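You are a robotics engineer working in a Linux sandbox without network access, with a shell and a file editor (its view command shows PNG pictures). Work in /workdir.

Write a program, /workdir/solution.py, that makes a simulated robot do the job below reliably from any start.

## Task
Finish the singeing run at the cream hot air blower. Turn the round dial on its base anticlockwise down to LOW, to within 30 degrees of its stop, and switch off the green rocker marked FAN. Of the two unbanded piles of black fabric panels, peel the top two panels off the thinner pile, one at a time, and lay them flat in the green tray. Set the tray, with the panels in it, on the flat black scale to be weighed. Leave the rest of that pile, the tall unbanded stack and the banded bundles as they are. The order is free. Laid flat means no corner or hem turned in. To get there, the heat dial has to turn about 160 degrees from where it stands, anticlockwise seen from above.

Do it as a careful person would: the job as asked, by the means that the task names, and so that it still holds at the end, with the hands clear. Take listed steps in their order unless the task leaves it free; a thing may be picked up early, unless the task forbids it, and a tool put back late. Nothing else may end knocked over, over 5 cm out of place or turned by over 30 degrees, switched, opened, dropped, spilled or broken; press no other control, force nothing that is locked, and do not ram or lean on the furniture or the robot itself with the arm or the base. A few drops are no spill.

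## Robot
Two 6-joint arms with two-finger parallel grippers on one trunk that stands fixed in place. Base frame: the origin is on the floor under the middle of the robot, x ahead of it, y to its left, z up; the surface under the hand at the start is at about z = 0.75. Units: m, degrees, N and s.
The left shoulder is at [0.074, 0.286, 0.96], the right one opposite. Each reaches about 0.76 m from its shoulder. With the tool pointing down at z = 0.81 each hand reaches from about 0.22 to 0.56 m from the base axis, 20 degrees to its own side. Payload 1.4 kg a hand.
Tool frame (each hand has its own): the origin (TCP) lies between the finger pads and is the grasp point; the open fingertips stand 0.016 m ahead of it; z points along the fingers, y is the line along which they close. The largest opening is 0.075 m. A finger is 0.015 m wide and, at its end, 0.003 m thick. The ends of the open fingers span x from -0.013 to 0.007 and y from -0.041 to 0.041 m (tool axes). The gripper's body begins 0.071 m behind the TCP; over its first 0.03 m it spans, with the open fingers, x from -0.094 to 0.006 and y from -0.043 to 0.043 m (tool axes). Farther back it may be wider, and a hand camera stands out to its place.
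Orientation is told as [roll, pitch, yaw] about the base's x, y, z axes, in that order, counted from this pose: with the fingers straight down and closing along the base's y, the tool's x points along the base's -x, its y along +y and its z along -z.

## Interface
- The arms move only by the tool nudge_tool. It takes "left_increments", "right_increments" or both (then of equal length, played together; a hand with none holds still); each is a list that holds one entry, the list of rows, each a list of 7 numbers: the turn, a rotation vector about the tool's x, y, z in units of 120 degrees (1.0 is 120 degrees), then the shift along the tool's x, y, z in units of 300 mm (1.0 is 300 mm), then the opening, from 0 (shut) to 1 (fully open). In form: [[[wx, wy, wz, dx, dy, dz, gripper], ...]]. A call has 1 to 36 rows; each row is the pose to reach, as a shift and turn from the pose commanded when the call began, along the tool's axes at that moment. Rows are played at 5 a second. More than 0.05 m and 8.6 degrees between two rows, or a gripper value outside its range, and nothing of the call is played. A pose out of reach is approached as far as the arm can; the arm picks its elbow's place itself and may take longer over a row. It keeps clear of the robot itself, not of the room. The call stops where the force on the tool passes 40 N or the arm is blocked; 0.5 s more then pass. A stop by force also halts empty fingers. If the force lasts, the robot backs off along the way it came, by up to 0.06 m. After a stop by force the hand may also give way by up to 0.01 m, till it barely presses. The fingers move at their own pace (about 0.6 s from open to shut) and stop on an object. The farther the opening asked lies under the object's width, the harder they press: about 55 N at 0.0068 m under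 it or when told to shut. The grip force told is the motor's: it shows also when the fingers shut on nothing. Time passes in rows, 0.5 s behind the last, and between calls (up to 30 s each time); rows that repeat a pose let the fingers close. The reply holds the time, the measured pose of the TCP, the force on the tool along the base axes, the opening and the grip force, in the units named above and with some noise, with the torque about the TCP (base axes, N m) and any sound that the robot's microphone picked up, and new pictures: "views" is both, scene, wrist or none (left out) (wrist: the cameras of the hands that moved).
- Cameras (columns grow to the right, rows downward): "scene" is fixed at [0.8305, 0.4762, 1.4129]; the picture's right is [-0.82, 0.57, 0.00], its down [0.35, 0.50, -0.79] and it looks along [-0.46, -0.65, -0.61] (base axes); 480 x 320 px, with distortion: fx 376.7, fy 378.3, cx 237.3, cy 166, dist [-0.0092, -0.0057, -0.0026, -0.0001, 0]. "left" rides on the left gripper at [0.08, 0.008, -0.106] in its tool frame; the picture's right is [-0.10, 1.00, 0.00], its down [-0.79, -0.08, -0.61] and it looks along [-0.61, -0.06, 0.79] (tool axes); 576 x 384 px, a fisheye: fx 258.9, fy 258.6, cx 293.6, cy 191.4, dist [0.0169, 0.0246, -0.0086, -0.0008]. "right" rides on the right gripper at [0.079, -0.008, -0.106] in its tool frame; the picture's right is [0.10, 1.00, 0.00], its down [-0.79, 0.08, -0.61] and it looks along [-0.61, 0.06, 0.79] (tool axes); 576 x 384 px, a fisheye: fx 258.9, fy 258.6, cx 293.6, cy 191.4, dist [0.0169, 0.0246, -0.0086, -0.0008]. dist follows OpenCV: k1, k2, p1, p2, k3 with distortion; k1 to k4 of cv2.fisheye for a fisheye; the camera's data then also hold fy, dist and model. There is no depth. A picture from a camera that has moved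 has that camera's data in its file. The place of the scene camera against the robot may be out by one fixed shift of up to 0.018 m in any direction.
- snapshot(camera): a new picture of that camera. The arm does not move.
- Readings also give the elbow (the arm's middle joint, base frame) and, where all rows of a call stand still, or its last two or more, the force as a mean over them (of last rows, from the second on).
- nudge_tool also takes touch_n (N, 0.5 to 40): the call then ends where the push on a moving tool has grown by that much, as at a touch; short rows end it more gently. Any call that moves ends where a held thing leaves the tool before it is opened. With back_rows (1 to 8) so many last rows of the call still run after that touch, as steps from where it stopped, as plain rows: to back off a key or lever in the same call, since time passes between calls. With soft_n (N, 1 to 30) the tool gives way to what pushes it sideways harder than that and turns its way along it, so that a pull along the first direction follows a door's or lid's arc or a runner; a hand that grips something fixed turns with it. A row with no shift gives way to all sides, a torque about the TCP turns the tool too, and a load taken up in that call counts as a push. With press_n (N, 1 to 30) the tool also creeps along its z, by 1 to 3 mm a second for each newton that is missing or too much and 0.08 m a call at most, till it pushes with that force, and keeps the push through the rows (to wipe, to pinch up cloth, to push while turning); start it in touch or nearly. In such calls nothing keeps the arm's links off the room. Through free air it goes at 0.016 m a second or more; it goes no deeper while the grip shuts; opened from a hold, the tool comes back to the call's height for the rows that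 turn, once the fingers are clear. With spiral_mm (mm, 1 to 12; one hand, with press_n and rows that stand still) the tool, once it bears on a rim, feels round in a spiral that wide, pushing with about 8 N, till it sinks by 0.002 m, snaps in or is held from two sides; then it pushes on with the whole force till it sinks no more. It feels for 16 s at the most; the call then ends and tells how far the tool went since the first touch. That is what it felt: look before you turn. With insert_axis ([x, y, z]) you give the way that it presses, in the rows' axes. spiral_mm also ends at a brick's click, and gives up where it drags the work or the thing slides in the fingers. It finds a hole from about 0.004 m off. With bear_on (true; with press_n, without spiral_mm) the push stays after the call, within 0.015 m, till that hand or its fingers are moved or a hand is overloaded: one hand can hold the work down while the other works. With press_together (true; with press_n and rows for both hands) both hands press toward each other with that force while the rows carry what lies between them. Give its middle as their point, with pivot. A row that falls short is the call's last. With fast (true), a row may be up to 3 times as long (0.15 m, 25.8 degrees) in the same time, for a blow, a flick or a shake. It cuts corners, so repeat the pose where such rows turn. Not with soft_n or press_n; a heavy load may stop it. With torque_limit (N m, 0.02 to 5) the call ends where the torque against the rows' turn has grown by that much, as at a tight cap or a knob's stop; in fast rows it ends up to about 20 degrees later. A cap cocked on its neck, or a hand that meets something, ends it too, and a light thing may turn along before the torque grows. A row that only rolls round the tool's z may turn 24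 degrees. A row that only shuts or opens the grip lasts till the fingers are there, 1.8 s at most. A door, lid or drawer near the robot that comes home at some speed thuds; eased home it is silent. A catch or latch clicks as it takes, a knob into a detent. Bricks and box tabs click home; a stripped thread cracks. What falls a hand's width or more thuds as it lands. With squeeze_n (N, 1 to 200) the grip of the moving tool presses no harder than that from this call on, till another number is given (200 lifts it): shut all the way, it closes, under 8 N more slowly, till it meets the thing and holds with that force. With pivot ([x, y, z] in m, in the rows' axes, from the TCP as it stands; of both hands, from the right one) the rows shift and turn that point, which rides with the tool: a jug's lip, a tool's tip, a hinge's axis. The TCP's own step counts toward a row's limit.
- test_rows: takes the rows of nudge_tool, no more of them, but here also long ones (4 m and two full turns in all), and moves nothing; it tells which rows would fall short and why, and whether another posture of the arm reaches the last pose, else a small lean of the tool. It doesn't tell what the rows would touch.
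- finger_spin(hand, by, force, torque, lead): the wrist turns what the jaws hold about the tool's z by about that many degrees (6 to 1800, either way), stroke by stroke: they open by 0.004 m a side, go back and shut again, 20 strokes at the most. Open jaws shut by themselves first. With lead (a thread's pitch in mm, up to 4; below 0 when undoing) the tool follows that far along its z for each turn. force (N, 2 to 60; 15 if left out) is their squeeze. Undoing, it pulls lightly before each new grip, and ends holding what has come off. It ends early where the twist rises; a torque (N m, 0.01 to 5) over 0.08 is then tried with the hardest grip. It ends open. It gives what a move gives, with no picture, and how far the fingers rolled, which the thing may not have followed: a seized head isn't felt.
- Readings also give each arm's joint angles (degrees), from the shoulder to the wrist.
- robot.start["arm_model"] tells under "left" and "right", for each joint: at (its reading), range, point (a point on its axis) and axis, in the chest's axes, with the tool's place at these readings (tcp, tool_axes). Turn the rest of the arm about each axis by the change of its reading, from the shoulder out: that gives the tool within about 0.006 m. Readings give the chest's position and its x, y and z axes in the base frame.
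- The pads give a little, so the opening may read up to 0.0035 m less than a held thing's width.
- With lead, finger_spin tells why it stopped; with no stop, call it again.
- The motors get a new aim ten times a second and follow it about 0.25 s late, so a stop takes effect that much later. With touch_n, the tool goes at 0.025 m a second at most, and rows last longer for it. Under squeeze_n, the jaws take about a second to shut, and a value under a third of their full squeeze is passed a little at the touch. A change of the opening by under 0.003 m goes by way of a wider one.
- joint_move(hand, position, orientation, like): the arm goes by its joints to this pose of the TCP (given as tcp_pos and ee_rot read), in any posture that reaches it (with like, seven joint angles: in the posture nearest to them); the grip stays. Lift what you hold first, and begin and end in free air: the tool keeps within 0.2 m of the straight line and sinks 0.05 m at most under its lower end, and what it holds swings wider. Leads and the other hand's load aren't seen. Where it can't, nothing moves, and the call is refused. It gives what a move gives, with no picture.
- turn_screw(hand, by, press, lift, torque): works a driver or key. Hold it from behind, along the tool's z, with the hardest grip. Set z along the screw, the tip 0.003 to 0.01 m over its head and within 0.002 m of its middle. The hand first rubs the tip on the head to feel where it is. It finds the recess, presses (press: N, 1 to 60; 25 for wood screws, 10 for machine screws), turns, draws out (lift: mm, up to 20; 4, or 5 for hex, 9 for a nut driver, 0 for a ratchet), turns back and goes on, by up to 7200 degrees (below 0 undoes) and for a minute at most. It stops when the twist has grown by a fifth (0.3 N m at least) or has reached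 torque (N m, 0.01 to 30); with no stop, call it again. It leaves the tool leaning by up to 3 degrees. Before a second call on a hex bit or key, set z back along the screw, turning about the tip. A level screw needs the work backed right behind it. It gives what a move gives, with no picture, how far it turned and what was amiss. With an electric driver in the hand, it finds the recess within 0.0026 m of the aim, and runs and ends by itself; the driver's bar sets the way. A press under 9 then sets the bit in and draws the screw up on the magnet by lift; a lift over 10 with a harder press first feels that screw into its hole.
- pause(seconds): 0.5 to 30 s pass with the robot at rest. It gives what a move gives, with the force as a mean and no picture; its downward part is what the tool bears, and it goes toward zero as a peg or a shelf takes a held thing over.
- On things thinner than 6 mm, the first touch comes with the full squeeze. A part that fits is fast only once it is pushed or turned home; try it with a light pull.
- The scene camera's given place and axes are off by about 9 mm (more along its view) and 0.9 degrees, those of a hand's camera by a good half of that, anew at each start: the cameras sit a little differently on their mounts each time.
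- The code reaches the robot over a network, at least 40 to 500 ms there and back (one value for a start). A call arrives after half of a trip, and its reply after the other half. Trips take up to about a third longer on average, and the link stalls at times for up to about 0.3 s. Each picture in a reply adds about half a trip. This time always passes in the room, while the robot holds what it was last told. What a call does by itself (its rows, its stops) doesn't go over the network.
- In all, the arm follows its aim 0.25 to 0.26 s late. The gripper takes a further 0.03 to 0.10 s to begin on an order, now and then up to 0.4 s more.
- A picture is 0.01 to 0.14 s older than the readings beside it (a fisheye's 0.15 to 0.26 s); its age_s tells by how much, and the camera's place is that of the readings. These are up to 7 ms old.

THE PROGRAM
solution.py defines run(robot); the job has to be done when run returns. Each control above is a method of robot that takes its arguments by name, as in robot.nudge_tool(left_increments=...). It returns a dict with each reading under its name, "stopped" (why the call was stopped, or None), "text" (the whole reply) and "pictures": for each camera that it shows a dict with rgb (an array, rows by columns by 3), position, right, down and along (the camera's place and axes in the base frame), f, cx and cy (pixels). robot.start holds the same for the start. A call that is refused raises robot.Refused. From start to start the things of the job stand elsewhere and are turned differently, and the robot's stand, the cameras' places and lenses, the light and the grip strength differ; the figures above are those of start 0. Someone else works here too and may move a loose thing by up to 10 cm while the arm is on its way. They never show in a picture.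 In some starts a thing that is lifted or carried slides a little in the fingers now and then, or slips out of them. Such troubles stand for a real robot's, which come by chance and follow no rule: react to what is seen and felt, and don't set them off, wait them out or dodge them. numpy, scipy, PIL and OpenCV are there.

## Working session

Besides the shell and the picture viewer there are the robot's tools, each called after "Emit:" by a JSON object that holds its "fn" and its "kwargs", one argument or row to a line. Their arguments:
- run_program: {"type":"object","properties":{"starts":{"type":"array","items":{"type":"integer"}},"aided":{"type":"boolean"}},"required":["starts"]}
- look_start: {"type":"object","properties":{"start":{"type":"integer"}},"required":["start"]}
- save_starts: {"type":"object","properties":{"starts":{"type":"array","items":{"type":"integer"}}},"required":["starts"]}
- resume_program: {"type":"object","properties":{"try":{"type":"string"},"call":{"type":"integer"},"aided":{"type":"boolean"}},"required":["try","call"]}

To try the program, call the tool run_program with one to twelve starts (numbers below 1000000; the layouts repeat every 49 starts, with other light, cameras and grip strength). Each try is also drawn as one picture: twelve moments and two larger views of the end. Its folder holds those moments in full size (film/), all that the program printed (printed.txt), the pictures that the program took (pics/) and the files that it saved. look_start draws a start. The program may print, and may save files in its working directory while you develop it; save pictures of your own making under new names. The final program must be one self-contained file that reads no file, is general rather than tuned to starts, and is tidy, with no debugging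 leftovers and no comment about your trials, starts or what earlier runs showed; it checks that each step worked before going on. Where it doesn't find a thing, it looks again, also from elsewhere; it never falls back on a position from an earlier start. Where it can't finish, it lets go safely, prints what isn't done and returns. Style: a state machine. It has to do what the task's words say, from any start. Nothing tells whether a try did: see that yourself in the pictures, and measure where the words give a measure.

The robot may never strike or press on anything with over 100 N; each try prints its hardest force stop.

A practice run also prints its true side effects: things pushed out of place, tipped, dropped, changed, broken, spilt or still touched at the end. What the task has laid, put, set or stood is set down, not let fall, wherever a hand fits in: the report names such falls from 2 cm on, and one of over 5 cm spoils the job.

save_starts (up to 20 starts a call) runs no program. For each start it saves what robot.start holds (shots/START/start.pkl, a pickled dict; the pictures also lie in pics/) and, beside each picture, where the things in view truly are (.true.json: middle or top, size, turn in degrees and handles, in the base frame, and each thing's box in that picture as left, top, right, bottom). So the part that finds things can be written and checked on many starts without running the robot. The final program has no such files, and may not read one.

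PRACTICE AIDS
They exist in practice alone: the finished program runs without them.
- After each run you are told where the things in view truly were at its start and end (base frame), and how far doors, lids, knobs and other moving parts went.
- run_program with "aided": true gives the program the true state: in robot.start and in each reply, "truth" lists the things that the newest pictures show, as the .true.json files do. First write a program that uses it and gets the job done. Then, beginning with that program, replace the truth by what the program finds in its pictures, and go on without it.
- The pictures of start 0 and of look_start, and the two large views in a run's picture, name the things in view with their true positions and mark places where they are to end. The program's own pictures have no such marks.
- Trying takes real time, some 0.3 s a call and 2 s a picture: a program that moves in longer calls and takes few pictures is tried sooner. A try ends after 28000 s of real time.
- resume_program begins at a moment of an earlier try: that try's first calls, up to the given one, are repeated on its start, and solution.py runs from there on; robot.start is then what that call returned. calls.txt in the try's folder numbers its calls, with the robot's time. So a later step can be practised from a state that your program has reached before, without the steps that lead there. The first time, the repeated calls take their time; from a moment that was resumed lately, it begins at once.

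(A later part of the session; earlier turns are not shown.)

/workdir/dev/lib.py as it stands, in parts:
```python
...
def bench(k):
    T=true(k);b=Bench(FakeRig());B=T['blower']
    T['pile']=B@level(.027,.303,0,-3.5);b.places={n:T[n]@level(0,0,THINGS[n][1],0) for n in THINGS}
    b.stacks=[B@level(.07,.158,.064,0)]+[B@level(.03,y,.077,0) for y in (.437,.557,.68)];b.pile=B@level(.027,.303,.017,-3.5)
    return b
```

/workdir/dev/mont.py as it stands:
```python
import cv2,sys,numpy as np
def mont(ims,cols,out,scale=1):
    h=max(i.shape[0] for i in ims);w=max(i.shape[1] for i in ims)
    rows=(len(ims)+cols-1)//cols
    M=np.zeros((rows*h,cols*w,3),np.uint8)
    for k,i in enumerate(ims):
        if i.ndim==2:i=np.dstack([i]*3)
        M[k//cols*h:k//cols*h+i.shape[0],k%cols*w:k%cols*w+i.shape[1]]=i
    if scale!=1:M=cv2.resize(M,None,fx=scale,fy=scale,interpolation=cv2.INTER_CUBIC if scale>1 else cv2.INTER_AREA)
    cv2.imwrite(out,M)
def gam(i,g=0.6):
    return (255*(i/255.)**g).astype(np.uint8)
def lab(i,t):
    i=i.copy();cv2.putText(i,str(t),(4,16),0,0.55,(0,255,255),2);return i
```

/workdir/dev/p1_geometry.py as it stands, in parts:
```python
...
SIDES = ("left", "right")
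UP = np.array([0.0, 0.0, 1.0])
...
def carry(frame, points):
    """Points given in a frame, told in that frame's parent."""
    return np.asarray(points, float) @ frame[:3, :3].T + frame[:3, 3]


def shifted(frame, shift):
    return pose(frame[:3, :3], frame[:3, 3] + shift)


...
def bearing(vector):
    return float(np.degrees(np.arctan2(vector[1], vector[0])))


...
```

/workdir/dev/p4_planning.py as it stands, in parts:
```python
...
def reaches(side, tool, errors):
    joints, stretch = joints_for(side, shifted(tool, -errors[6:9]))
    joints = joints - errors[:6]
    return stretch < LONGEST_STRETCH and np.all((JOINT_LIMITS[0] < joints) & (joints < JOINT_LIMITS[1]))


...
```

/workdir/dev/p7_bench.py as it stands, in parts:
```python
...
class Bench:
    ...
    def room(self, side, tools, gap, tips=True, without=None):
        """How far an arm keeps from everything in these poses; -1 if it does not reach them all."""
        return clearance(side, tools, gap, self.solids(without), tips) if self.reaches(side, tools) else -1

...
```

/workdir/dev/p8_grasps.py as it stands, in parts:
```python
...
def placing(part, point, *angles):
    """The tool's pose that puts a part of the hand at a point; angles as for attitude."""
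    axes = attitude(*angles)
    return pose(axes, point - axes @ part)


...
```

```bash
cd /workdir/runs; for r in 010_start1 010_start10 010_start13; do echo $r; cut -c1-170 $r/out.txt; done; python3 - <<'E'
import pickle
L=pickle.load(open('/workdir/runs/010_start1/log.pkl','rb'))
for n,kw,r in L[::-1]:
    t=[x for x in r.get('truth',[]) if 'quarter' in x['name']]
    if t:
        print(sorted(t,key=lambda x:-x['top_z'])[0]);print(len(t));break
print([k for k in L[60][2]]);print(L[60][2]['text'][:900])
E
```

```text
010_start1
direct u0.06 gap0.06 d0.022 l36 | [ 6. -3.  0.] F3.1 [11. -4.  2.] 1.6s (0.0024, 58.8) z0.786 | 0.0024 59.5 0.829 0.765   OK
sq6    u0.04 gap0.05 d0.035 l30 | [ 9. -3. -1.] F7.2 [17. -7. -0.] 4.6s (0.0036, 9.9) z0.778 | 0.0033 10.1 0.826 0.765   OK
grad   u0.06 gap0.06 d0.012 l32 | [ 5. -2.  5.] F1.6 [ 6. -3.  2.] 8.3s (0.0, 45.4) z0.771 | 0.0 45.7 0.773 0.765   
sq30   u0.06 gap0.05 d0.022 l32 | [ 6. -2.  0.] F5.4 [ 9. -6. -1.] 5.7s (0.0001, 1.0) z0.77 | 0.0001 0.1 0.772 0.766   
direct u0.08 gap0.05 d0.035 l32 | [11. -4. -1.] F7.5 [15. -7. -1.] 5.8s (0.001, 1.4) z0.772 | 0.0006 0.0 0.77 0.765   
sq6    u0.04 gap0.06 d0.035 l22 | [  4.  -1. -12.] F3.3 [  8.   2. -14.] 4.5s (0.0067, 5.3) z0.805 | 0.0052 10.2 0.869 0.855   OK
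grad   u0.06 gap0.06 d0.012 l34 | [ 3. -2.  1.] F2.9 [ 7. -3.  1.] 9.4s (0.0, 22.5) z0.774 | 0.0 21.6 0.773 0.771   
sq30   u0.06 gap0.06 d0.022 l34 | [ 6. -2. -0.] F4.5 [10. -5.  0.] 3.4s (0.0001, 45.2) z0.776 | 0.0001 46.2 0.774 0.77   
direct u0.08 gap0.05 d0.012 l40 | [ 4. -2.  0.] F1.5 [ 6. -3.  1.] 1.5s (0.0, 42.3) z0.775 | 0.0 41.9 0.774 0.769   
sq6    u0.06 gap0.06 d0.035 l36 | [ 7. -4. -1.] F5.0 [13. -5. -1.] 4.8s (0.0, 44.7) z0.773 | 0.0 44.8 0.767 0.769   
grad   u0.04 gap0.06 d0.012 l30 | [ 3. -2.  0.] F3.3 [ 6. -4.  1.] 4.0s (0.0, 45.5) z0.767 | 0.0 45.3 0.767 0.769   
sq30   u0.06 gap0.06 d0.035 l34 | [12. -4. -3.] F8.2 [23. -9. -2.] 3.1s (0.0097, 26.4) z0.787 | 0.0078 26.2 0.813 0.803   OK
direct u0.04 gap0.05 d0.022 l30 | [ 4. -2. -0.] F4.7 [ 8. -5. -0.] 5.8s (0.001, 0.6) z0.767 | 0.0001 45.2 0.769 0.777   
sq6    u0.08 gap0.06 d0.012 l38 | [ 6. -2. -2.] F4.8 [13.  1. -1.] 4.0s (0.0152, 3.7) z0.782 | 0.0118 10.5 0.821 0.824   OK
grad   u0.04 gap0.06 d0.035 l30 | [ 8. -3. -2.] F5.5 [16. -4. -3.] 4.5s (0.0105, 58.3) z0.782 | 0.0101 57.8 0.83 0.833   OK
sq30   u0.04 gap0.05 d0.035 l28 | [ 2.  1. -4.] F11.2 [15. -8. -3.] 3.0s (0.0083, 31.2) z0.778 | 0.0041 30.8 0.808 0.824   OK
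010_start10
direct u0.08 gap0.06 d0.022 l30 | [ 7. -2. -1.] F6.1 [15. -5. -1.] 6.0s (0.0004, 0.9) z0.767 | 0.0003 0.0 0.767 0.765   
sq6    u0.04 gap0.05 d0.012 l20 | [ 1. -1.  1.] F5.7 [ 5. -5. -1.] 6.0s (0.0001, 1.1) z0.768 | 0.0001 0.0 0.767 0.765   
grad   u0.06 gap0.06 d0.022 l24 | [ 6. -3. -0.] F3.6 [12. -5.  0.] 5.4s (0.0, 43.6) z0.768 | 0.0 43.5 0.767 0.765   
sq30   u0.04 gap0.06 d0.012 l18 | [ 3. -3. -1.] F3.8 [ 5. -5. -0.] 3.7s (0.0, 42.8) z0.768 | 0.0 42.8 0.767 0.766   
direct u0.08 gap0.06 d0.035 l26 | [ 6. -0. -2.] F10.1 [17. -5. -2.] 6.0s (0.0035, 10.0) z0.781 | 0.0034 10.2 0.819 0.765   OK
sq6    u0.08 gap0.06 d0.035 l26 | [ 7. -3. -2.] F5.8 [14.  0. -1.] 4.6s (0.0149, 3.6) z0.786 | 0.0139 8.0 0.843 0.765   OK
grad   u0.08 gap0.06 d0.022 l24 | [ 4. -1. -2.] F6.2 [12. -2.  0.] 8.9s (0.0084, 13.3) z0.792 | 0.003 53.5 0.826 0.766   OK
sq30   u0.08 gap0.05 d0.035 l24 | [ 6. -2. -2.] F8.5 [13. -6. -2.] 4.0s (0.0033, 29.9) z0.783 | 0.0033 28.2 0.819 0.766   OK
direct u0.08 gap0.06 d0.012 l24 | [ 4. -1. -0.] F2.2 [ 7. -2.  1.] 6.1s (0.0035, 13.9) z0.785 | 0.0034 13.3 0.822 0.765   OK
sq6    u0.06 gap0.05 d0.012 l20 | [ 4. -3.  5.] F1.3 [ 2. -4.  2.] 6.0s (0.0, 3.2) z0.773 | 0.0 2.6 0.774 0.766   
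grad   u0.08 gap0.06 d0.022 l24 | [ 5. -1. -1.] F3.6 [10. -6.  1.] 8.8s (0.0035, 6.6) z0.787 | 0.0036 5.9 0.824 0.766   OK
sq30   u0.04 gap0.05 d0.012 l16 | [ 4. -2.  6.] F3.0 [ 2. -3.  1.] 3.0s (0.0, 31.0) z0.774 | 0.0 31.1 0.775 0.766   
direct u0.08 gap0.06 d0.012 l24 | [ 4. -2. -0.] F3.1 [ 8. -2.  1.] 6.0s (0.0039, 12.6) z0.785 | 0.0034 10.1 0.821 0.766   OK
sq6    u0.08 gap0.05 d0.012 l24 | [ 2. -2. -0.] F3.5 [ 6. -2. -0.] 4.4s (0.0032, 25.9) z0.784 | 0.0028 25.3 0.82 0.766   OK
grad   u0.06 gap0.06 d0.012 l20 | [ 3. -2.  4.] F1.9 [ 3. -4.  1.] 8.8s (0.0, 40.7) z0.773 | 0.0 41.2 0.774 0.766   
sq30   u0.06 gap0.06 d0.035 l18 | [ 1. -1. -3.] F12.9 [ 11. -11.  -3.] 3.5s (0.009, 32.3) z0.788 | 0.0084 26.2 0.818 0.806   OK
010_start13
direct u0.08 gap0.06 d0.022 l26 | [ 8. -2. -1.] F5.8 [15. -3. -1.] 5.9s (0.0032, 20.4) z0.78 | 0.0031 20.4 0.815 0.765   OK
sq6    u0.06 gap0.05 d0.012 l22 | [ 3. -1.  5.] F2.0 [ 3. -1.  1.] 4.6s (0.0033, 8.4) z0.781 | 0.0033 7.9 0.823 0.765   OK
grad   u0.04 gap0.06 d0.035 l18 | [ 5. -2. -4.] F9.0 [14.  1. -2.] 3.8s (0.0095, 49.8) z0.803 | 0.009 49.0 0.843 0.832   OK
sq30   u0.08 gap0.06 d0.035 l26 | [ 5. -1. -2.] F8.9 [17. -6. -1.] 3.1s (0.0055, 32.5) z0.786 | 0.0053 31.7 0.827 0.821   OK
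direct u0.04 gap0.06 d0.012 l16 | [ 3. -1. -1.] F2.7 [ 7. -1.  0.] 5.9s (0.0034, 22.1) z0.794 | 0.0034 22.1 0.832 0.772   OK
sq6    u0.08 gap0.06 d0.022 l24 | [ 3. -1. -1.] F6.6 [ 9.  1. -1.] 4.2s (0.0124, 4.3) z0.785 | 0.0056 6.9 0.818 0.806   OK
grad   u0.06 gap0.05 d0.022 l20 | [ 6. -2. -1.] F3.9 [ 8.  0. -2.] 3.1s (0.0029, 49.9) z0.783 | 0.0029 49.7 0.825 0.771   OK
sq30   u0.08 gap0.05 d0.022 l24 | [ 4. -3. -1.] F7.2 [ 8. -2. -1.] 3.2s (0.0046, 30.7) z0.782 | 0.0045 31.1 0.822 0.808   OK
direct u0.04 gap0.06 d0.035 l18 | [ 3. -1. -2.] F8.3 [12. -3. -2.] 5.9s (0.0032, 9.2) z0.785 | 0.003 7.7 0.825 0.773   OK
sq6    u0.06 gap0.05 d0.012 l22 | [ 5. -2.  0.] F2.8 [ 6.  2. -1.] 4.6s (0.0033, 8.6) z0.782 | 0.0033 8.0 0.82 0.773   OK
grad   u0.04 gap0.05 d0.012 l20 | [ 2. -1. -1.] F5.0 [ 5. -2. -1.] 4.4s (0.0025, 49.4) z0.782 | 0.0025 49.3 0.813 0.773   OK
sq30   u0.04 gap0.05 d0.035 l22 | [ 3. -2. -2.] F10.1 [ 7.  1. -4.] 3.4s (0.0028, 30.2) z0.781 | 0.0028 30.7 0.817 0.773   OK
direct u0.08 gap0.06 d0.035 l30 | [ 5. -1. -2.] F10.7 [17.  0. -3.] 2.1s (0.0027, 49.9) z0.793 | 0.0027 50.3 0.822 0.772   OK
sq6    u0.04 gap0.06 d0.022 l28 | [ 2. -1. -4.] F5.6 [ 3.  1. -5.] 2.7s (0.0288, 4.1) z0.784 | 0.003 36.7 0.834 0.771   OK
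grad   u0.08 gap0.06 d0.012 l36 | [ 4. -1.  1.] F3.6 [6. 3. 1.] 9.1s (0.0035, 50.2) z0.803 | 0.0034 50.6 0.834 0.771   OK
sq30   u0.06 gap0.06 d0.012 l36 | [ 1. -2. -1.] F3.7 [ 0.  2. -0.] 3.8s (0.0051, 31.3) z0.796 | 0.005 31.2 0.83 0.81   OK
{'name': 'black quarter panel', 'centre': [0.545, 0.061, 0.759], 'corners': [[0.599, 0.038, 0.774], [0.514, 0.148, 0.751], [0.455, 0.09, 0.751], [0.579, -0.018, 0.759]], 'top_z': 0.774, 'own_corners': [[0.514, 0.148, 0.751], [0.455, 0.09, 0.751], [0.579, -0.018, 0.759], [0.599, 0.038, 0.774]], 'lies_open': 1.0}
2
['stopped', 'text', 'time_s', 'left_tcp_pos', 'left_ee_rot', 'left_force', 'left_ft_torque', 'left_finger_gap', 'left_grasp_force', 'left_joint angles', 'left_elbow', 'right_tcp_pos', 'right_ee_rot', 'right_force', 'right_ft_torque', 'right_finger_gap', 'right_grasp_force', 'right_joint angles', 'right_elbow', "left joints allow a turn about the tool's z of", 'chest position', 'chest axes', 'truth', 'pictures']
time_s: 68.2
left_tcp_pos: [0.615, 0.0634, 0.7913]
left_ee_rot: [2.9, -32.8, -19.4]
left_force: [-2.1, 2.4, -1.9]
left_ft_torque: [0.0, -0.07, -0.02]
left_finger_gap: 0.0604
left_grasp_force: 0.0
left_joint angles: [24.3, 67.2, 0.0, 46.9, 33.5, 95.5, 4.1]
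left_elbow: [0.2988, 0.1922, 1.0608]
right_tcp_pos: [0.2665, -0.3862, 1.0207]
right_ee_rot: [0.9, -14.2, -19.9]
right_force: [2.1, -0.7, 1.2]
right_ft_torque: [-0.05, 0.03, 0.01]
right_finger_gap: 0.075
right_grasp_force: 0.0
right_joint angles: [-23.2, -13.2, 0.0, 106.2, 72.9, 88.3, -3.2]
right_elbow: [0.0226, -0.2848, 1.2174]
left joints allow a turn about the tool's z of: [120.0, -110.0]
chest position: [-0.0001, -0.0, 0.9598]
chest axes: [[1.0, 0.0, 0.0], [0.0, 1.0, 0.0], [0.0, 0.0, 1.0]]
```

```bash
cd /workdir/runs; cat ../dev/ex4.py; for r in 007_start4 008_start4 009_start4; do echo $r; ls $r; cat $r/out.txt $r/printed.txt 2>/dev/null| cut -c1-150 | head -30; done
```

```text
def run(robot):
    r, g = resumed(robot, '006_start4')
    try: job(r, g)
    finally: r.save()
def job(r, g):
    s = 'left'
    def at(R, x, y, z): return pose(R, np.array([x, y, z]) - R[:, 2] * TIP)
    for k, (x, y, lean, gap, depth, lean2) in enumerate([(.592, .058, 26, .05, .024, 20), (.57, .059, 22, .045, .024, 15)]):
        R = attitude(-15, lean)
        print('---', joints_for(s, at(R, x, y, .767))[1])
        g.swing({s: at(R, x - .03, y, .90)}, gap=gap)
        g.look(s)
        g.move(s, at(R, x, y, .78), hold=1); g.settle(s, at(R, x, y, .78), .002)
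        top = g.aimed(s)
        g.move(s, shifted(top, -UP * (.013 + depth)), pace=.007); say(g, s, 'press')
        g.grip(s, 0, 5); say(g, s, 'shut')
        g.move(s, shifted(top, UP * .025), at(R, x - .04, y, .92), pace=.015); say(g, s, 'lift')
        g.look(s); g.look('scene'); panels(r, 2)
        R2 = attitude(-115, lean2); c = np.array([.354, -.059]) + towards(-115)[:2] * (x - .6); d = c + towards(-115)[:2] * .025
        print(joints_for(s, at(R2, *c, .76)))
        g.move(s, at(R2, *d, .92)); say(g, s, 'over')
        g.move(s, at(R2, *d, .81), pace=.015); g.look(s); g.look('scene'); panels(r, 1)
        g.move(s, at(R2, *c, .757 + .002 * k), pace=.007); say(g, s, 'down')
        g.grip(s, .055); g.move(s, at(R2, *c, .92), pace=.015)
        g.look(s); panels(r, 12)
    a = np.radians(-115)
    for name, p, head in (('short', np.array([.354, -.059, .79]) + towards(65) * .1285, -25),):
        R = attitude(head, 0)
        print(joints_for(s, pose(R, p)))
        g.swing({s: pose(R, p + UP * .08)}, gap=.04); g.move(s, pose(R, p), pace=.015); say(g, s, 'around'); g.look(s)
        g.grip(s, 0, 5); say(g, s, 'shut')
        g.move(s, pose(R, p + UP * .04), pace=.01); say(g, s, 'lift'); g.look(s); g.look('scene'); print(r.thing('green tray'))
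        t = r.thing('green tray')[0]
        up = .04 + max(0, .78 - t['foot_top_z'][0])
        g.move(s, pose(R, p + UP * up), pace=.01); g.look('scene'); print(r.thing('green tray'))
        q = np.array([.395, .2 + .1285, .79])
        g.move(s, pose(attitude(0, 0), [.395, .1, .79 + up]), pose(attitude(0, 0), q + UP * up), pace=.015); say(g, s, 'over'); g.look('scene'); print(r.thing('green tray'))
        g.move(s, pose(attitude(0, 0), q + UP * .015), pace=.005); say(g, s, 'down')
        g.grip(s, .04); g.move(s, pose(attitude(0, 0), q + UP * .12), pose(attitude(0, 0), [.3, .2, .95])); g.look(s); print(r.thing('green tray'))
    hide(g)
007_start4
calls.txt
film
film.png
log.pkl
pics
printed.txt
solution.py
(array([-0.4725,  0.9906,  1.1654,  0.5796,  1.4648, -0.2413]), np.float64(0.4620033929357428))
 t=54.7 p=[0.5398 0.0628 0.7968] err=[ 1.2 -0.5  2.2] F=[-6.6, 4.0, 2.6] gap=0.0301 g=0.2  
 t=55.5 p=[0.5389 0.0625 0.7943] err=[ 1.4 -1.3  1.9] F=[0.0, -0.2, 2.6] gap=0.0301 g=0.1  
touch t=58.1 p=[0.5358 0.0635 0.7888] err=[0. 0. 0.] F=[-4.9, 2.8, -0.8] gap=0.0301 g=0.0 stopped in row 4 (left hand): the force on the tool changed 
press t=59.7 p=[0.5397 0.0629 0.7823] err=[0. 0. 0.] F=[-9.5, 4.8, 1.0] gap=0.0301 g=0.1  
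      [0.599, 0.052, 0.767] top 0.767 open 1.0 cz [0.767, 0.767, 0.767, 0.767]
      [0.602, 0.051, 0.765] top 0.765 open 1.0 cz [0.765, 0.765, 0.765, 0.765]
      [0.602, 0.05, 0.764] top 0.764 open 1.0 cz [0.763, 0.763, 0.764, 0.764]
shut t=67.4 p=[0.5487 0.0594 0.7791] err=[0. 0. 0.] F=[-7.5, 3.6, 6.3] gap=0.0005 g=0.0  
      [0.604, 0.051, 0.767] top 0.769 open 1.0 cz [0.768, 0.769, 0.767, 0.767]
      [0.603, 0.051, 0.765] top 0.766 open 1.0 cz [0.766, 0.766, 0.765, 0.765]
      [0.602, 0.049, 0.763] top 0.765 open 1.0 cz [0.764, 0.765, 0.764, 0.763]
lift t=70.8 p=[0.5387 0.0636 0.7873] err=[  0.1   0.2 -27.4] F=[1.6, -1.4, -0.6] gap=0.0004 g=0.1  
      [0.603, 0.051, 0.767] top 0.768 open 1.0 cz [0.767, 0.768, 0.767, 0.767]
      [0.603, 0.051, 0.765] top 0.766 open 1.0 cz [0.765, 0.766, 0.765, 0.765]
      [0.602, 0.049, 0.763] top 0.764 open 1.0 cz [0.764, 0.764, 0.764, 0.763]
lift t=73.9 p=[0.5367 0.0655 0.8434] err=[ -1.9   2.1 -31.2] F=[-5.7, 2.7, -1.7] gap=0.0004 g=0.1  
      [0.603, 0.051, 0.767] top 0.768 open 1.0 cz [0.767, 0.768, 0.767, 0.767]
      [0.603, 0.051, 0.765] top 0.766 open 1.0 cz [0.765, 0.766, 0.765, 0.765]
      [0.602, 0.049, 0.763] top 0.764 open 1.0 cz [0.764, 0.764, 0.764, 0.763]
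lift t=77.8 p=[0.5157 0.0657 0.9351] err=[  2.1   2.4 -29.5] F=[-1.1, 1.4, -2.4] gap=0.0004 g=0.1  
      [0.603, 0.051, 0.767] top 0.768 open 1.0 cz [0.767, 0.768, 0.767, 0.767]
      [0.603, 0.051, 0.765] top 0.766 open 1.0 cz [0.765, 0.766, 0.765, 0.765]
      [0.602, 0.049, 0.763] top 0.764 open 1.0 cz [0.764, 0.764, 0.764, 0.763]
008_start4
calls.txt
film
film.png
pics
printed.txt
solution.py
--- 0.555 15 0.05 0.008 0.5103578060839113
press t=59.8 p=[0.5499 0.0636 0.7814] err=[-0.2 -1.   2. ] F=[1.9, -0.4, 1.0] gap=0.0498 g=0.2 dq [-0.   0.2 -0.8  0.7  0.2 -0.3]  
shut t=74.4 p=[0.5519 0.0634 0.781 ] err=[ 1.9 -1.2  1.6] F=[-7.4, 3.4, 1.8] gap=0.0 g=33.6 dq [-0.   0.8 -1.9  0.9  0.  -0.3]  
      [0.599, 0.055, 0.767] top 0.767 open 1.0 cz [0.767, 0.767, 0.767, 0.767]
      [0.602, 0.051, 0.765] top 0.765 open 1.0 cz [0.765, 0.765, 0.765, 0.765]
      [0.601, 0.05, 0.763] top 0.764 open 1.0 cz [0.764, 0.763, 0.764, 0.764]
lift t=78.2 p=[0.5519 0.0636 0.8264] err=[ 1.8 -0.9  1. ] F=[-4.6, 2.1, 0.7] gap=0.0 g=33.2 dq [ 0.  -0.9  1.7 -1.4 -0.  -0.2]  
      [0.599, 0.055, 0.767] top 0.767 open 1.0 cz [0.767, 0.767, 0.767, 0.767]
      [0.602, 0.051, 0.765] top 0.765 open 1.0 cz [0.765, 0.765, 0.765, 0.765]
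      [0.601, 0.05, 0.764] top 0.764 open 1.0 cz [0.763, 0.763, 0.764, 0.764]
--- 0.555 15 0.05 0.02 0.5103578060839113
press t=85.8 p=[0.5493 0.0636 0.7787] err=[ 0.1 -0.1 17.9] F=[6.5, -2.4, 7.4] gap=0.0507 g=0.0 dq [ 0.  -1.4 -1.2  2.4  0.  -0.2]  
shut t=90.5 p=[0.5556 0.0602 0.7781] err=[ 6.4 -3.5 17.3] F=[4.3, -2.1, 7.2] gap=0.0025 g=58.1 dq [ 0.1 -1.5 -0.7  0.2  0.3 -0.1]  
      [0.598, 0.046, 0.769] top 0.779 open 0.97 cz [0.767, 0.767, 0.767, 0.767]
      [0.601, 0.051, 0.765] top 0.767 open 1.0 cz [0.766, 0.767, 0.765, 0.765]
      [0.6, 0.049, 0.763] top 0.765 open 1.0 cz [0.764, 0.765, 0.763, 0.764]
lift t=94.6 p=[0.55   0.0628 0.817 ] err=[ 0.8 -0.9 -1.8] F=[-3.3, 2.6, 0.0] gap=0.0025 g=58.2 dq [ 0.   0.8 -1.3  0.4  0.2 -0.2]  
      [0.59, 0.049, 0.792] top 0.816 open 0.88 cz [0.784, 0.786, 0.767, 0.786]
      [0.601, 0.051, 0.765] top 0.765 open 1.0 cz [0.765, 0.765, 0.765, 0.765]
      [0.6, 0.05, 0.764] top 0.764 open 1.0 cz [0.763, 0.763, 0.763, 0.764]
--- 0.555 15 0.06 0.035 0.5103578060839113
press t=111.0 p=[0.5507 0.0626 0.7774] err=[ 0.3  0.2 28.1] F=[2.1, -1.2, 10.5] gap=0.0606 g=0.6 dq [ 0.1 -1.9 -2.5  4.3  0.2 -0.2]  
shut t=118.8 p=[0.5579 0.0588 0.7795] err=[ 7.5 -3.6 30.2] F=[-1.7, 0.2, 8.8] gap=0.0063 g=19.9 dq [ 0.  -1.8 -3.1  2.9  0.1 -0.1]  
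      [0.596, 0.043, 0.771] top 0.785 open 0.94 cz [0.769, 0.768, 0.763, 0.773]
      [0.602, 0.051, 0.765] top 0.767 open 1.0 cz [0.767, 0.767, 0.765, 0.765]
      [0.601, 0.05, 0.763] top 0.766 open 1.0 cz [0.765, 0.766, 0.763, 0.764]
lift t=123.5 p=[0.5513 0.0616 0.8221] err=[ 0.9 -0.8 -0.2] F=[-2.9, 1.4, 0.1] gap=0.0032 g=58.1 dq [-0.  -2.1  4.3 -2.6  0.1 -0.1]  
      [0.584, 0.049, 0.798] top 0.826 open 0.8 cz [0.793, 0.793, 0.761, 0.797]
      [0.601, 0.053, 0.765] top 0.765 open 1.0 cz [0.765, 0.765, 0.765, 0.765]
      [0.6, 0.051, 0.764] top 0.764 open 1.0 cz [0.763, 0.763, 0.764, 0.764]
009_start4
calls.txt
film
film.png
log.pkl
pics
printed.txt
solution.py
--- 0.4959189395172023
press t=59.1 p=[0.5894 0.0569 0.7781] err=[ 1.8 -3.3 21.1] F=[1.3, -2.2, 7.9] gap=0.0498 g=0.0 dq [-0.3 -1.8 -1.1  2.1 -0.3 -0.5]  
shut t=65.4 p=[0.596  0.0532 0.7776] err=[ 8.4 -7.1 20.6] F=[-6.2, 3.1, 5.8] gap=0.0 g=0.9 dq [-0.2 -1.7 -0.5 -0.5  0.2 -0.4]  
lift t=68.8 p=[0.5449 0.0616 0.9186] err=[ -0.3   1.8 -15.8] F=[0.9, 0.4, -3.0] gap=0.0 g=0.1 dq [ 0.2  1.7  0.1 -0.   0.3  0.2]  
      [0.595, 0.055, 0.767] top 0.767 open 1.0 cz [0.767, 0.767, 0.767, 0.767]
      [0.603, 0.051, 0.765] top 0.765 open 1.0 cz [0.765, 0.765, 0.765, 0.765]
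(array([-0.8268,  0.8464,  1.4393,  0.7183,  1.8926,  1.158 ]), np.float64(0.4262489747129277))
over t=73.4 p=[ 0.3513 -0.0684  0.9341] err=[ 2.2  1.  -1. ] F=[-7.7, 8.6, -3.7] gap=0.0 g=0.0 dq [ 0.3  0.3 -0.3  0.   0.  -0.6]  
      [0.595, 0.055, 0.767] top 0.767 open 1.0 cz [0.767, 0.767, 0.767, 0.767]
down t=79.2 p=[ 0.3606 -0.0489  0.7752] err=[ 0.9 -2.2  3.1] F=[-0.9, -0.8, 1.6] gap=0.0 g=0.1 dq [-0.1  0.1 -1.   0.7 -0.1 -0.7]  
      [0.595, 0.055, 0.767] top 0.767 open 1.0 cz [0.767, 0.767, 0.767, 0.767]
      [0.603, 0.051, 0.765] top 0.765 open 1.0 cz [0.765, 0.765, 0.765, 0.765]
      [0.602, 0.049, 0.764] top 0.764 open 1.0 cz [0.763, 0.763, 0.764, 0.764]
      [0.6, 0.049, 0.762] top 0.762 open 1.0 cz [0.762, 0.762, 0.762, 0.762]
      [0.602, 0.05, 0.76] top 0.76 open 1.0 cz [0.76, 0.76, 0.76, 0.76]
      [0.601, 0.05, 0.758] top 0.758 open 1.0 cz [0.758, 0.758, 0.758, 0.758]
      [0.603, 0.05, 0.756] top 0.756 open 1.0 cz [0.756, 0.756, 0.756, 0.756]
      [0.603, 0.05, 0.755] top 0.755 open 1.0 cz [0.754, 0.755, 0.754, 0.755]
      [0.601, 0.049, 0.751] top 0.751 open 1.0 cz [0.751, 0.751, 0.751, 0.751]
--- 0.4935699476925367
press t=93.9 p=[0.5685 0.0584 0.7784] err=[ 2.  -1.9 19.1] F=[-9.7, 3.2, 7.3] gap=0.0448 g=0.1 dq [-0.1 -1.5 -1.2  2.1 -0.2 -0.4]  
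shut t=100.3 p=[0.575  0.0556 0.7779] err=[ 8.5 -4.7 18.6] F=[0.7, 1.2, 5.7] gap=0.0029 g=7.0 dq [-0.1 -1.4 -0.9 -0.  -0.2 -0.4]  
lift t=103.7 p=[0.5253 0.0618 0.9194] err=[  1.1   1.2 -15.4] F=[8.5, -3.8, -0.3] gap=0.0032 g=6.2 dq [ 0.3  1.7  0.2 -0.5  0.3  0.1]  
      [0.538, 0.064, 0.886] top 0.929 open 0.88 cz [0.929, 0.885, 0.839, 0.848]
      [0.603, 0.051, 0.765] top 0.765 open 1.0 cz [0.765, 0.765, 0.765, 0.765]
(array([-0.8151,  0.8463,  1.4329,  0.7636,  1.8136,  1.18  ]), np.float64(0.4271754710832734))
over t=108.1 p=[ 0.3599 -0.0499  0.9343] err=[ 2.   0.8 -1.1] F=[-0.9, 1.6, -1.4] gap=0.0015 g=57.7 dq [ 0.3  0.1  0.  -0.3  0.  -0.8]  
      [0.369, -0.06, 0.795] top 0.847 open 0.91 cz [0.847, 0.794, 0.757, 0.76]
down t=114.0 p=[ 0.3692 -0.031   0.7769] err=[ 0.7 -3.   2.5] F=[-1.0, 0.0, 1.8] gap=0.0015 g=58.1 dq [-0.2  0.2 -1.1  0.6 -0.2 -1.1]  
      [0.603, 0.051, 0.765] top 0.765 open 1.0 cz [0.765, 0.765, 0.765, 0.765]
```

```bash
cd /workdir/dev; cat > t12.py <<'E'
from lib import *
for k in (0,1,22,2,4,13,6,5,19,39):
    b=bench(k);P=b.places['pile'];print('layout',k,P[:2,3])
    for s in SIDES:
      for along in (0,-.02,-.04):
        o=f'  {s[0]} {along:5} '
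        for skew in range(-120,121,15):
            best=None
            for lean in sorted(range(-30,55,2),key=abs):
                T=placing(FINGERTIPS,carry(P,(along,.005,0)),bearing(P[:3,0])+skew,lean)
                if b.room(s,[T],.07,False)>.008 and b.reaches(s,[shifted(T,-.025*UP)]):best=lean;break
            o+='   .' if best is None else f'{best:4}'
        if o.count('.')<18:print(o)
print('           '+''.join(f'{k:4}' for k in range(-120,121,15)))
E
python3 t12.py
```

```text
layout 0 [0.645 0.013]
  l     0    .   .   .   .   .   .   .   .   .  48   .   .   .   .   .   .   .
  l -0.02    .   .   .   .   .   .   .   .   .  42   .   .   .   .   .   .   .
  l -0.04    .   .   .   .   .   .   .   .   .  38  48   .   .   .   .   .   .
  r     0    .   .   .   .   .   .   .   .   .  46  44  44  48   .   .   .   .
  r -0.02    .   .   .   .   .   .   .   .   .  42  40  40  44   .   .   .   .
  r -0.04    .   .   .   .   .   .   .   .   .  38  36  36  38  44   .   .   .
layout 1 [0.645 0.063]
  l     0    .   .   .   .   .   .   .   .   .   .   .   .   .   .   .   .   .
  r     0    .   .   .   .   .   .   .   .   .   .   .   .   .   .   .   .   .
  r -0.02    .   .   .   .   .   .   .   .   .   .   .   .  50   .   .   .   .
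  r -0.04    .   .   .   .   .   .   .   .   .   .   .   .   .  52   .   .   .
layout 22 [0.645 0.113]
  l     0    .   .   .   .   .   .   .   .   .  42   .   .   .   .   .   .   .
  l -0.02    .   .   .   .   .   .   .   .   .  30  34   .   .   .   .   .   .
  l -0.04    .   .   .   .   .   .   .   .  22  24  28  36   .   .   .   .   .
  r     0    .   .   .   .   .   .   .   .   .   .   .   .   .   .   .   .   .
layout 2 [0.595 0.013]
  l     0    .   .   .   .   .   .   .   .   .  36  46   .   .   .   .   .   .
  l -0.04    .   .   .   .  24   .   .   .  22  24   .   .   .   .   .   .   .
  r     0    .   .   .   .   .   .   .   .   .  34  34  34  36   .   .   .   .
  r -0.02    .   .   .   .   .   .   .   .   .   .  30  30  32   .   .   .   .
  r -0.04    .   .   .   .   .   .   .   .   .   .  26  26  28  30   .   .   .
layout 4 [0.595 0.063]
  l     0    .   .   .   .   .   .   .   .  26   .   .   .   .   .   .   .   .
  l -0.02    .   .   .   .   .   .   .   .  22  22  26   .   .   .   .   .   .
  l -0.04    .   .   .  20  18  16  16  16  16  18  20  26   .   .   .   .   .
  r     0    .   .   .   .   .   .   .   .   .   .   .   .  42   .   .   .   .
  r -0.02    .   .   .   .   .   .   .   .   .   .  36   .  38   .   .   .   .
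  r -0.04    .   .   .   .   .   .   .   .   .   .  32   .   .  38   .   .   .
layout 13 [0.595 0.113]
  l     0    .   .   .   .   .  22   .   .  20  22  24   .   .   .   .   .   .
  l -0.02    .   .   .  22  18  18  16  16  16  18  18  22   .   .   .   .   .
  l -0.04    0   .  16  14  12  12  12  12  12  12  16  16  18   .   4   .   .
  r     0    .   .   .   .   .   .   .   .   .   .   .   .   .   .   .   .   .
  r -0.02    .   .   .   .   .   .   .   .   .   .   .  44   .   .   .   .   .
  r -0.04    .   .   .   .   .   .   .   .   .   .   .  40   .   .   .   .   .
layout 6 [0.595 0.163]
  l     0    .   .   .   .  22  18  18  18  18  18  20  22  34   .   .   .   .
  l -0.02    0   .   .  16  14  14  14  14  14  14  14  16  18   .   .   .   .
  l -0.04    0   0   2   6   8   8   8   8   8  10  16  16  14   8   4   .   .
  r     0    .   .   .   .   .   .   .   .   .   .   .   .   .   .   .   .   .
  r -0.02    .   .   .   .   .   .   .   .   .   .   .  52   .   .   .   .   .
  r -0.04    .   .   .   .   .   .   .   .   .   .   .   .  50   .   .   .   .
layout 5 [0.645 0.063]
  l     0    .   .   .   .   .   .   .   .   .   .   .   .   .   .   .   .   .
  l -0.04    .   .   .   .   .   .   .   .   .  30  40   .   .   .   .   .   .
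  r     0    .   .   .   .   .   .   .   .   .   .   .   .   .   .   .   .   .
  r -0.02    .   .   .   .   .   .   .   .   .   .   .   .  50   .   .   .   .
  r -0.04    .   .   .   .   .   .   .   .   .  46  42   .   .  52   .   .   .
layout 19 [0.645 0.063]
  l     0    .   .   .   .   .   .   .   .   .  40  50   .   .   .   .   .   .
  l -0.02    .   .   .   .   .   .   .   .   .  34  42   .   .   .   .   .   .
  l -0.04    .   .   .   .   .   .   .   .   .  30  36   .   .   .   .   .   .
  r     0    .   .   .   .   .   .   .   .   .   .  50  52   .   .   .   .   .
  r -0.02    .   .   .   .   .   .   .   .   .  50  46  46   .   .   .   .   .
  r -0.04    .   .   .   .   .   .   .   .   .  46  42  42   .   .   .   .   .
layout 39 [0.645 0.063]
  l     0    .   .   .   .   .   .   .   .   .   .   .   .   .   .   .   .   .
  l -0.02    .   .   .   .   .   .   .   .   .  44   .   .   .   .   .   .   .
  l -0.04    .   .   .   .   .   .   .   .   .  30  36   .   .   .   .   .   .
  r     0    .   .   .   .   .   .   .   .   .   .   .   .   .   .   .   .   .
  r -0.02    .   .   .   .   .   .   .   .   .  50   .   .  50   .   .   .   .
  r -0.04    .   .   .   .   .   .   .   .   .  46  42   .   .  52   .   .   .
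           -120-105 -90 -75 -60 -45 -30 -15   0  15  30  45  60  75  90 105 120
```

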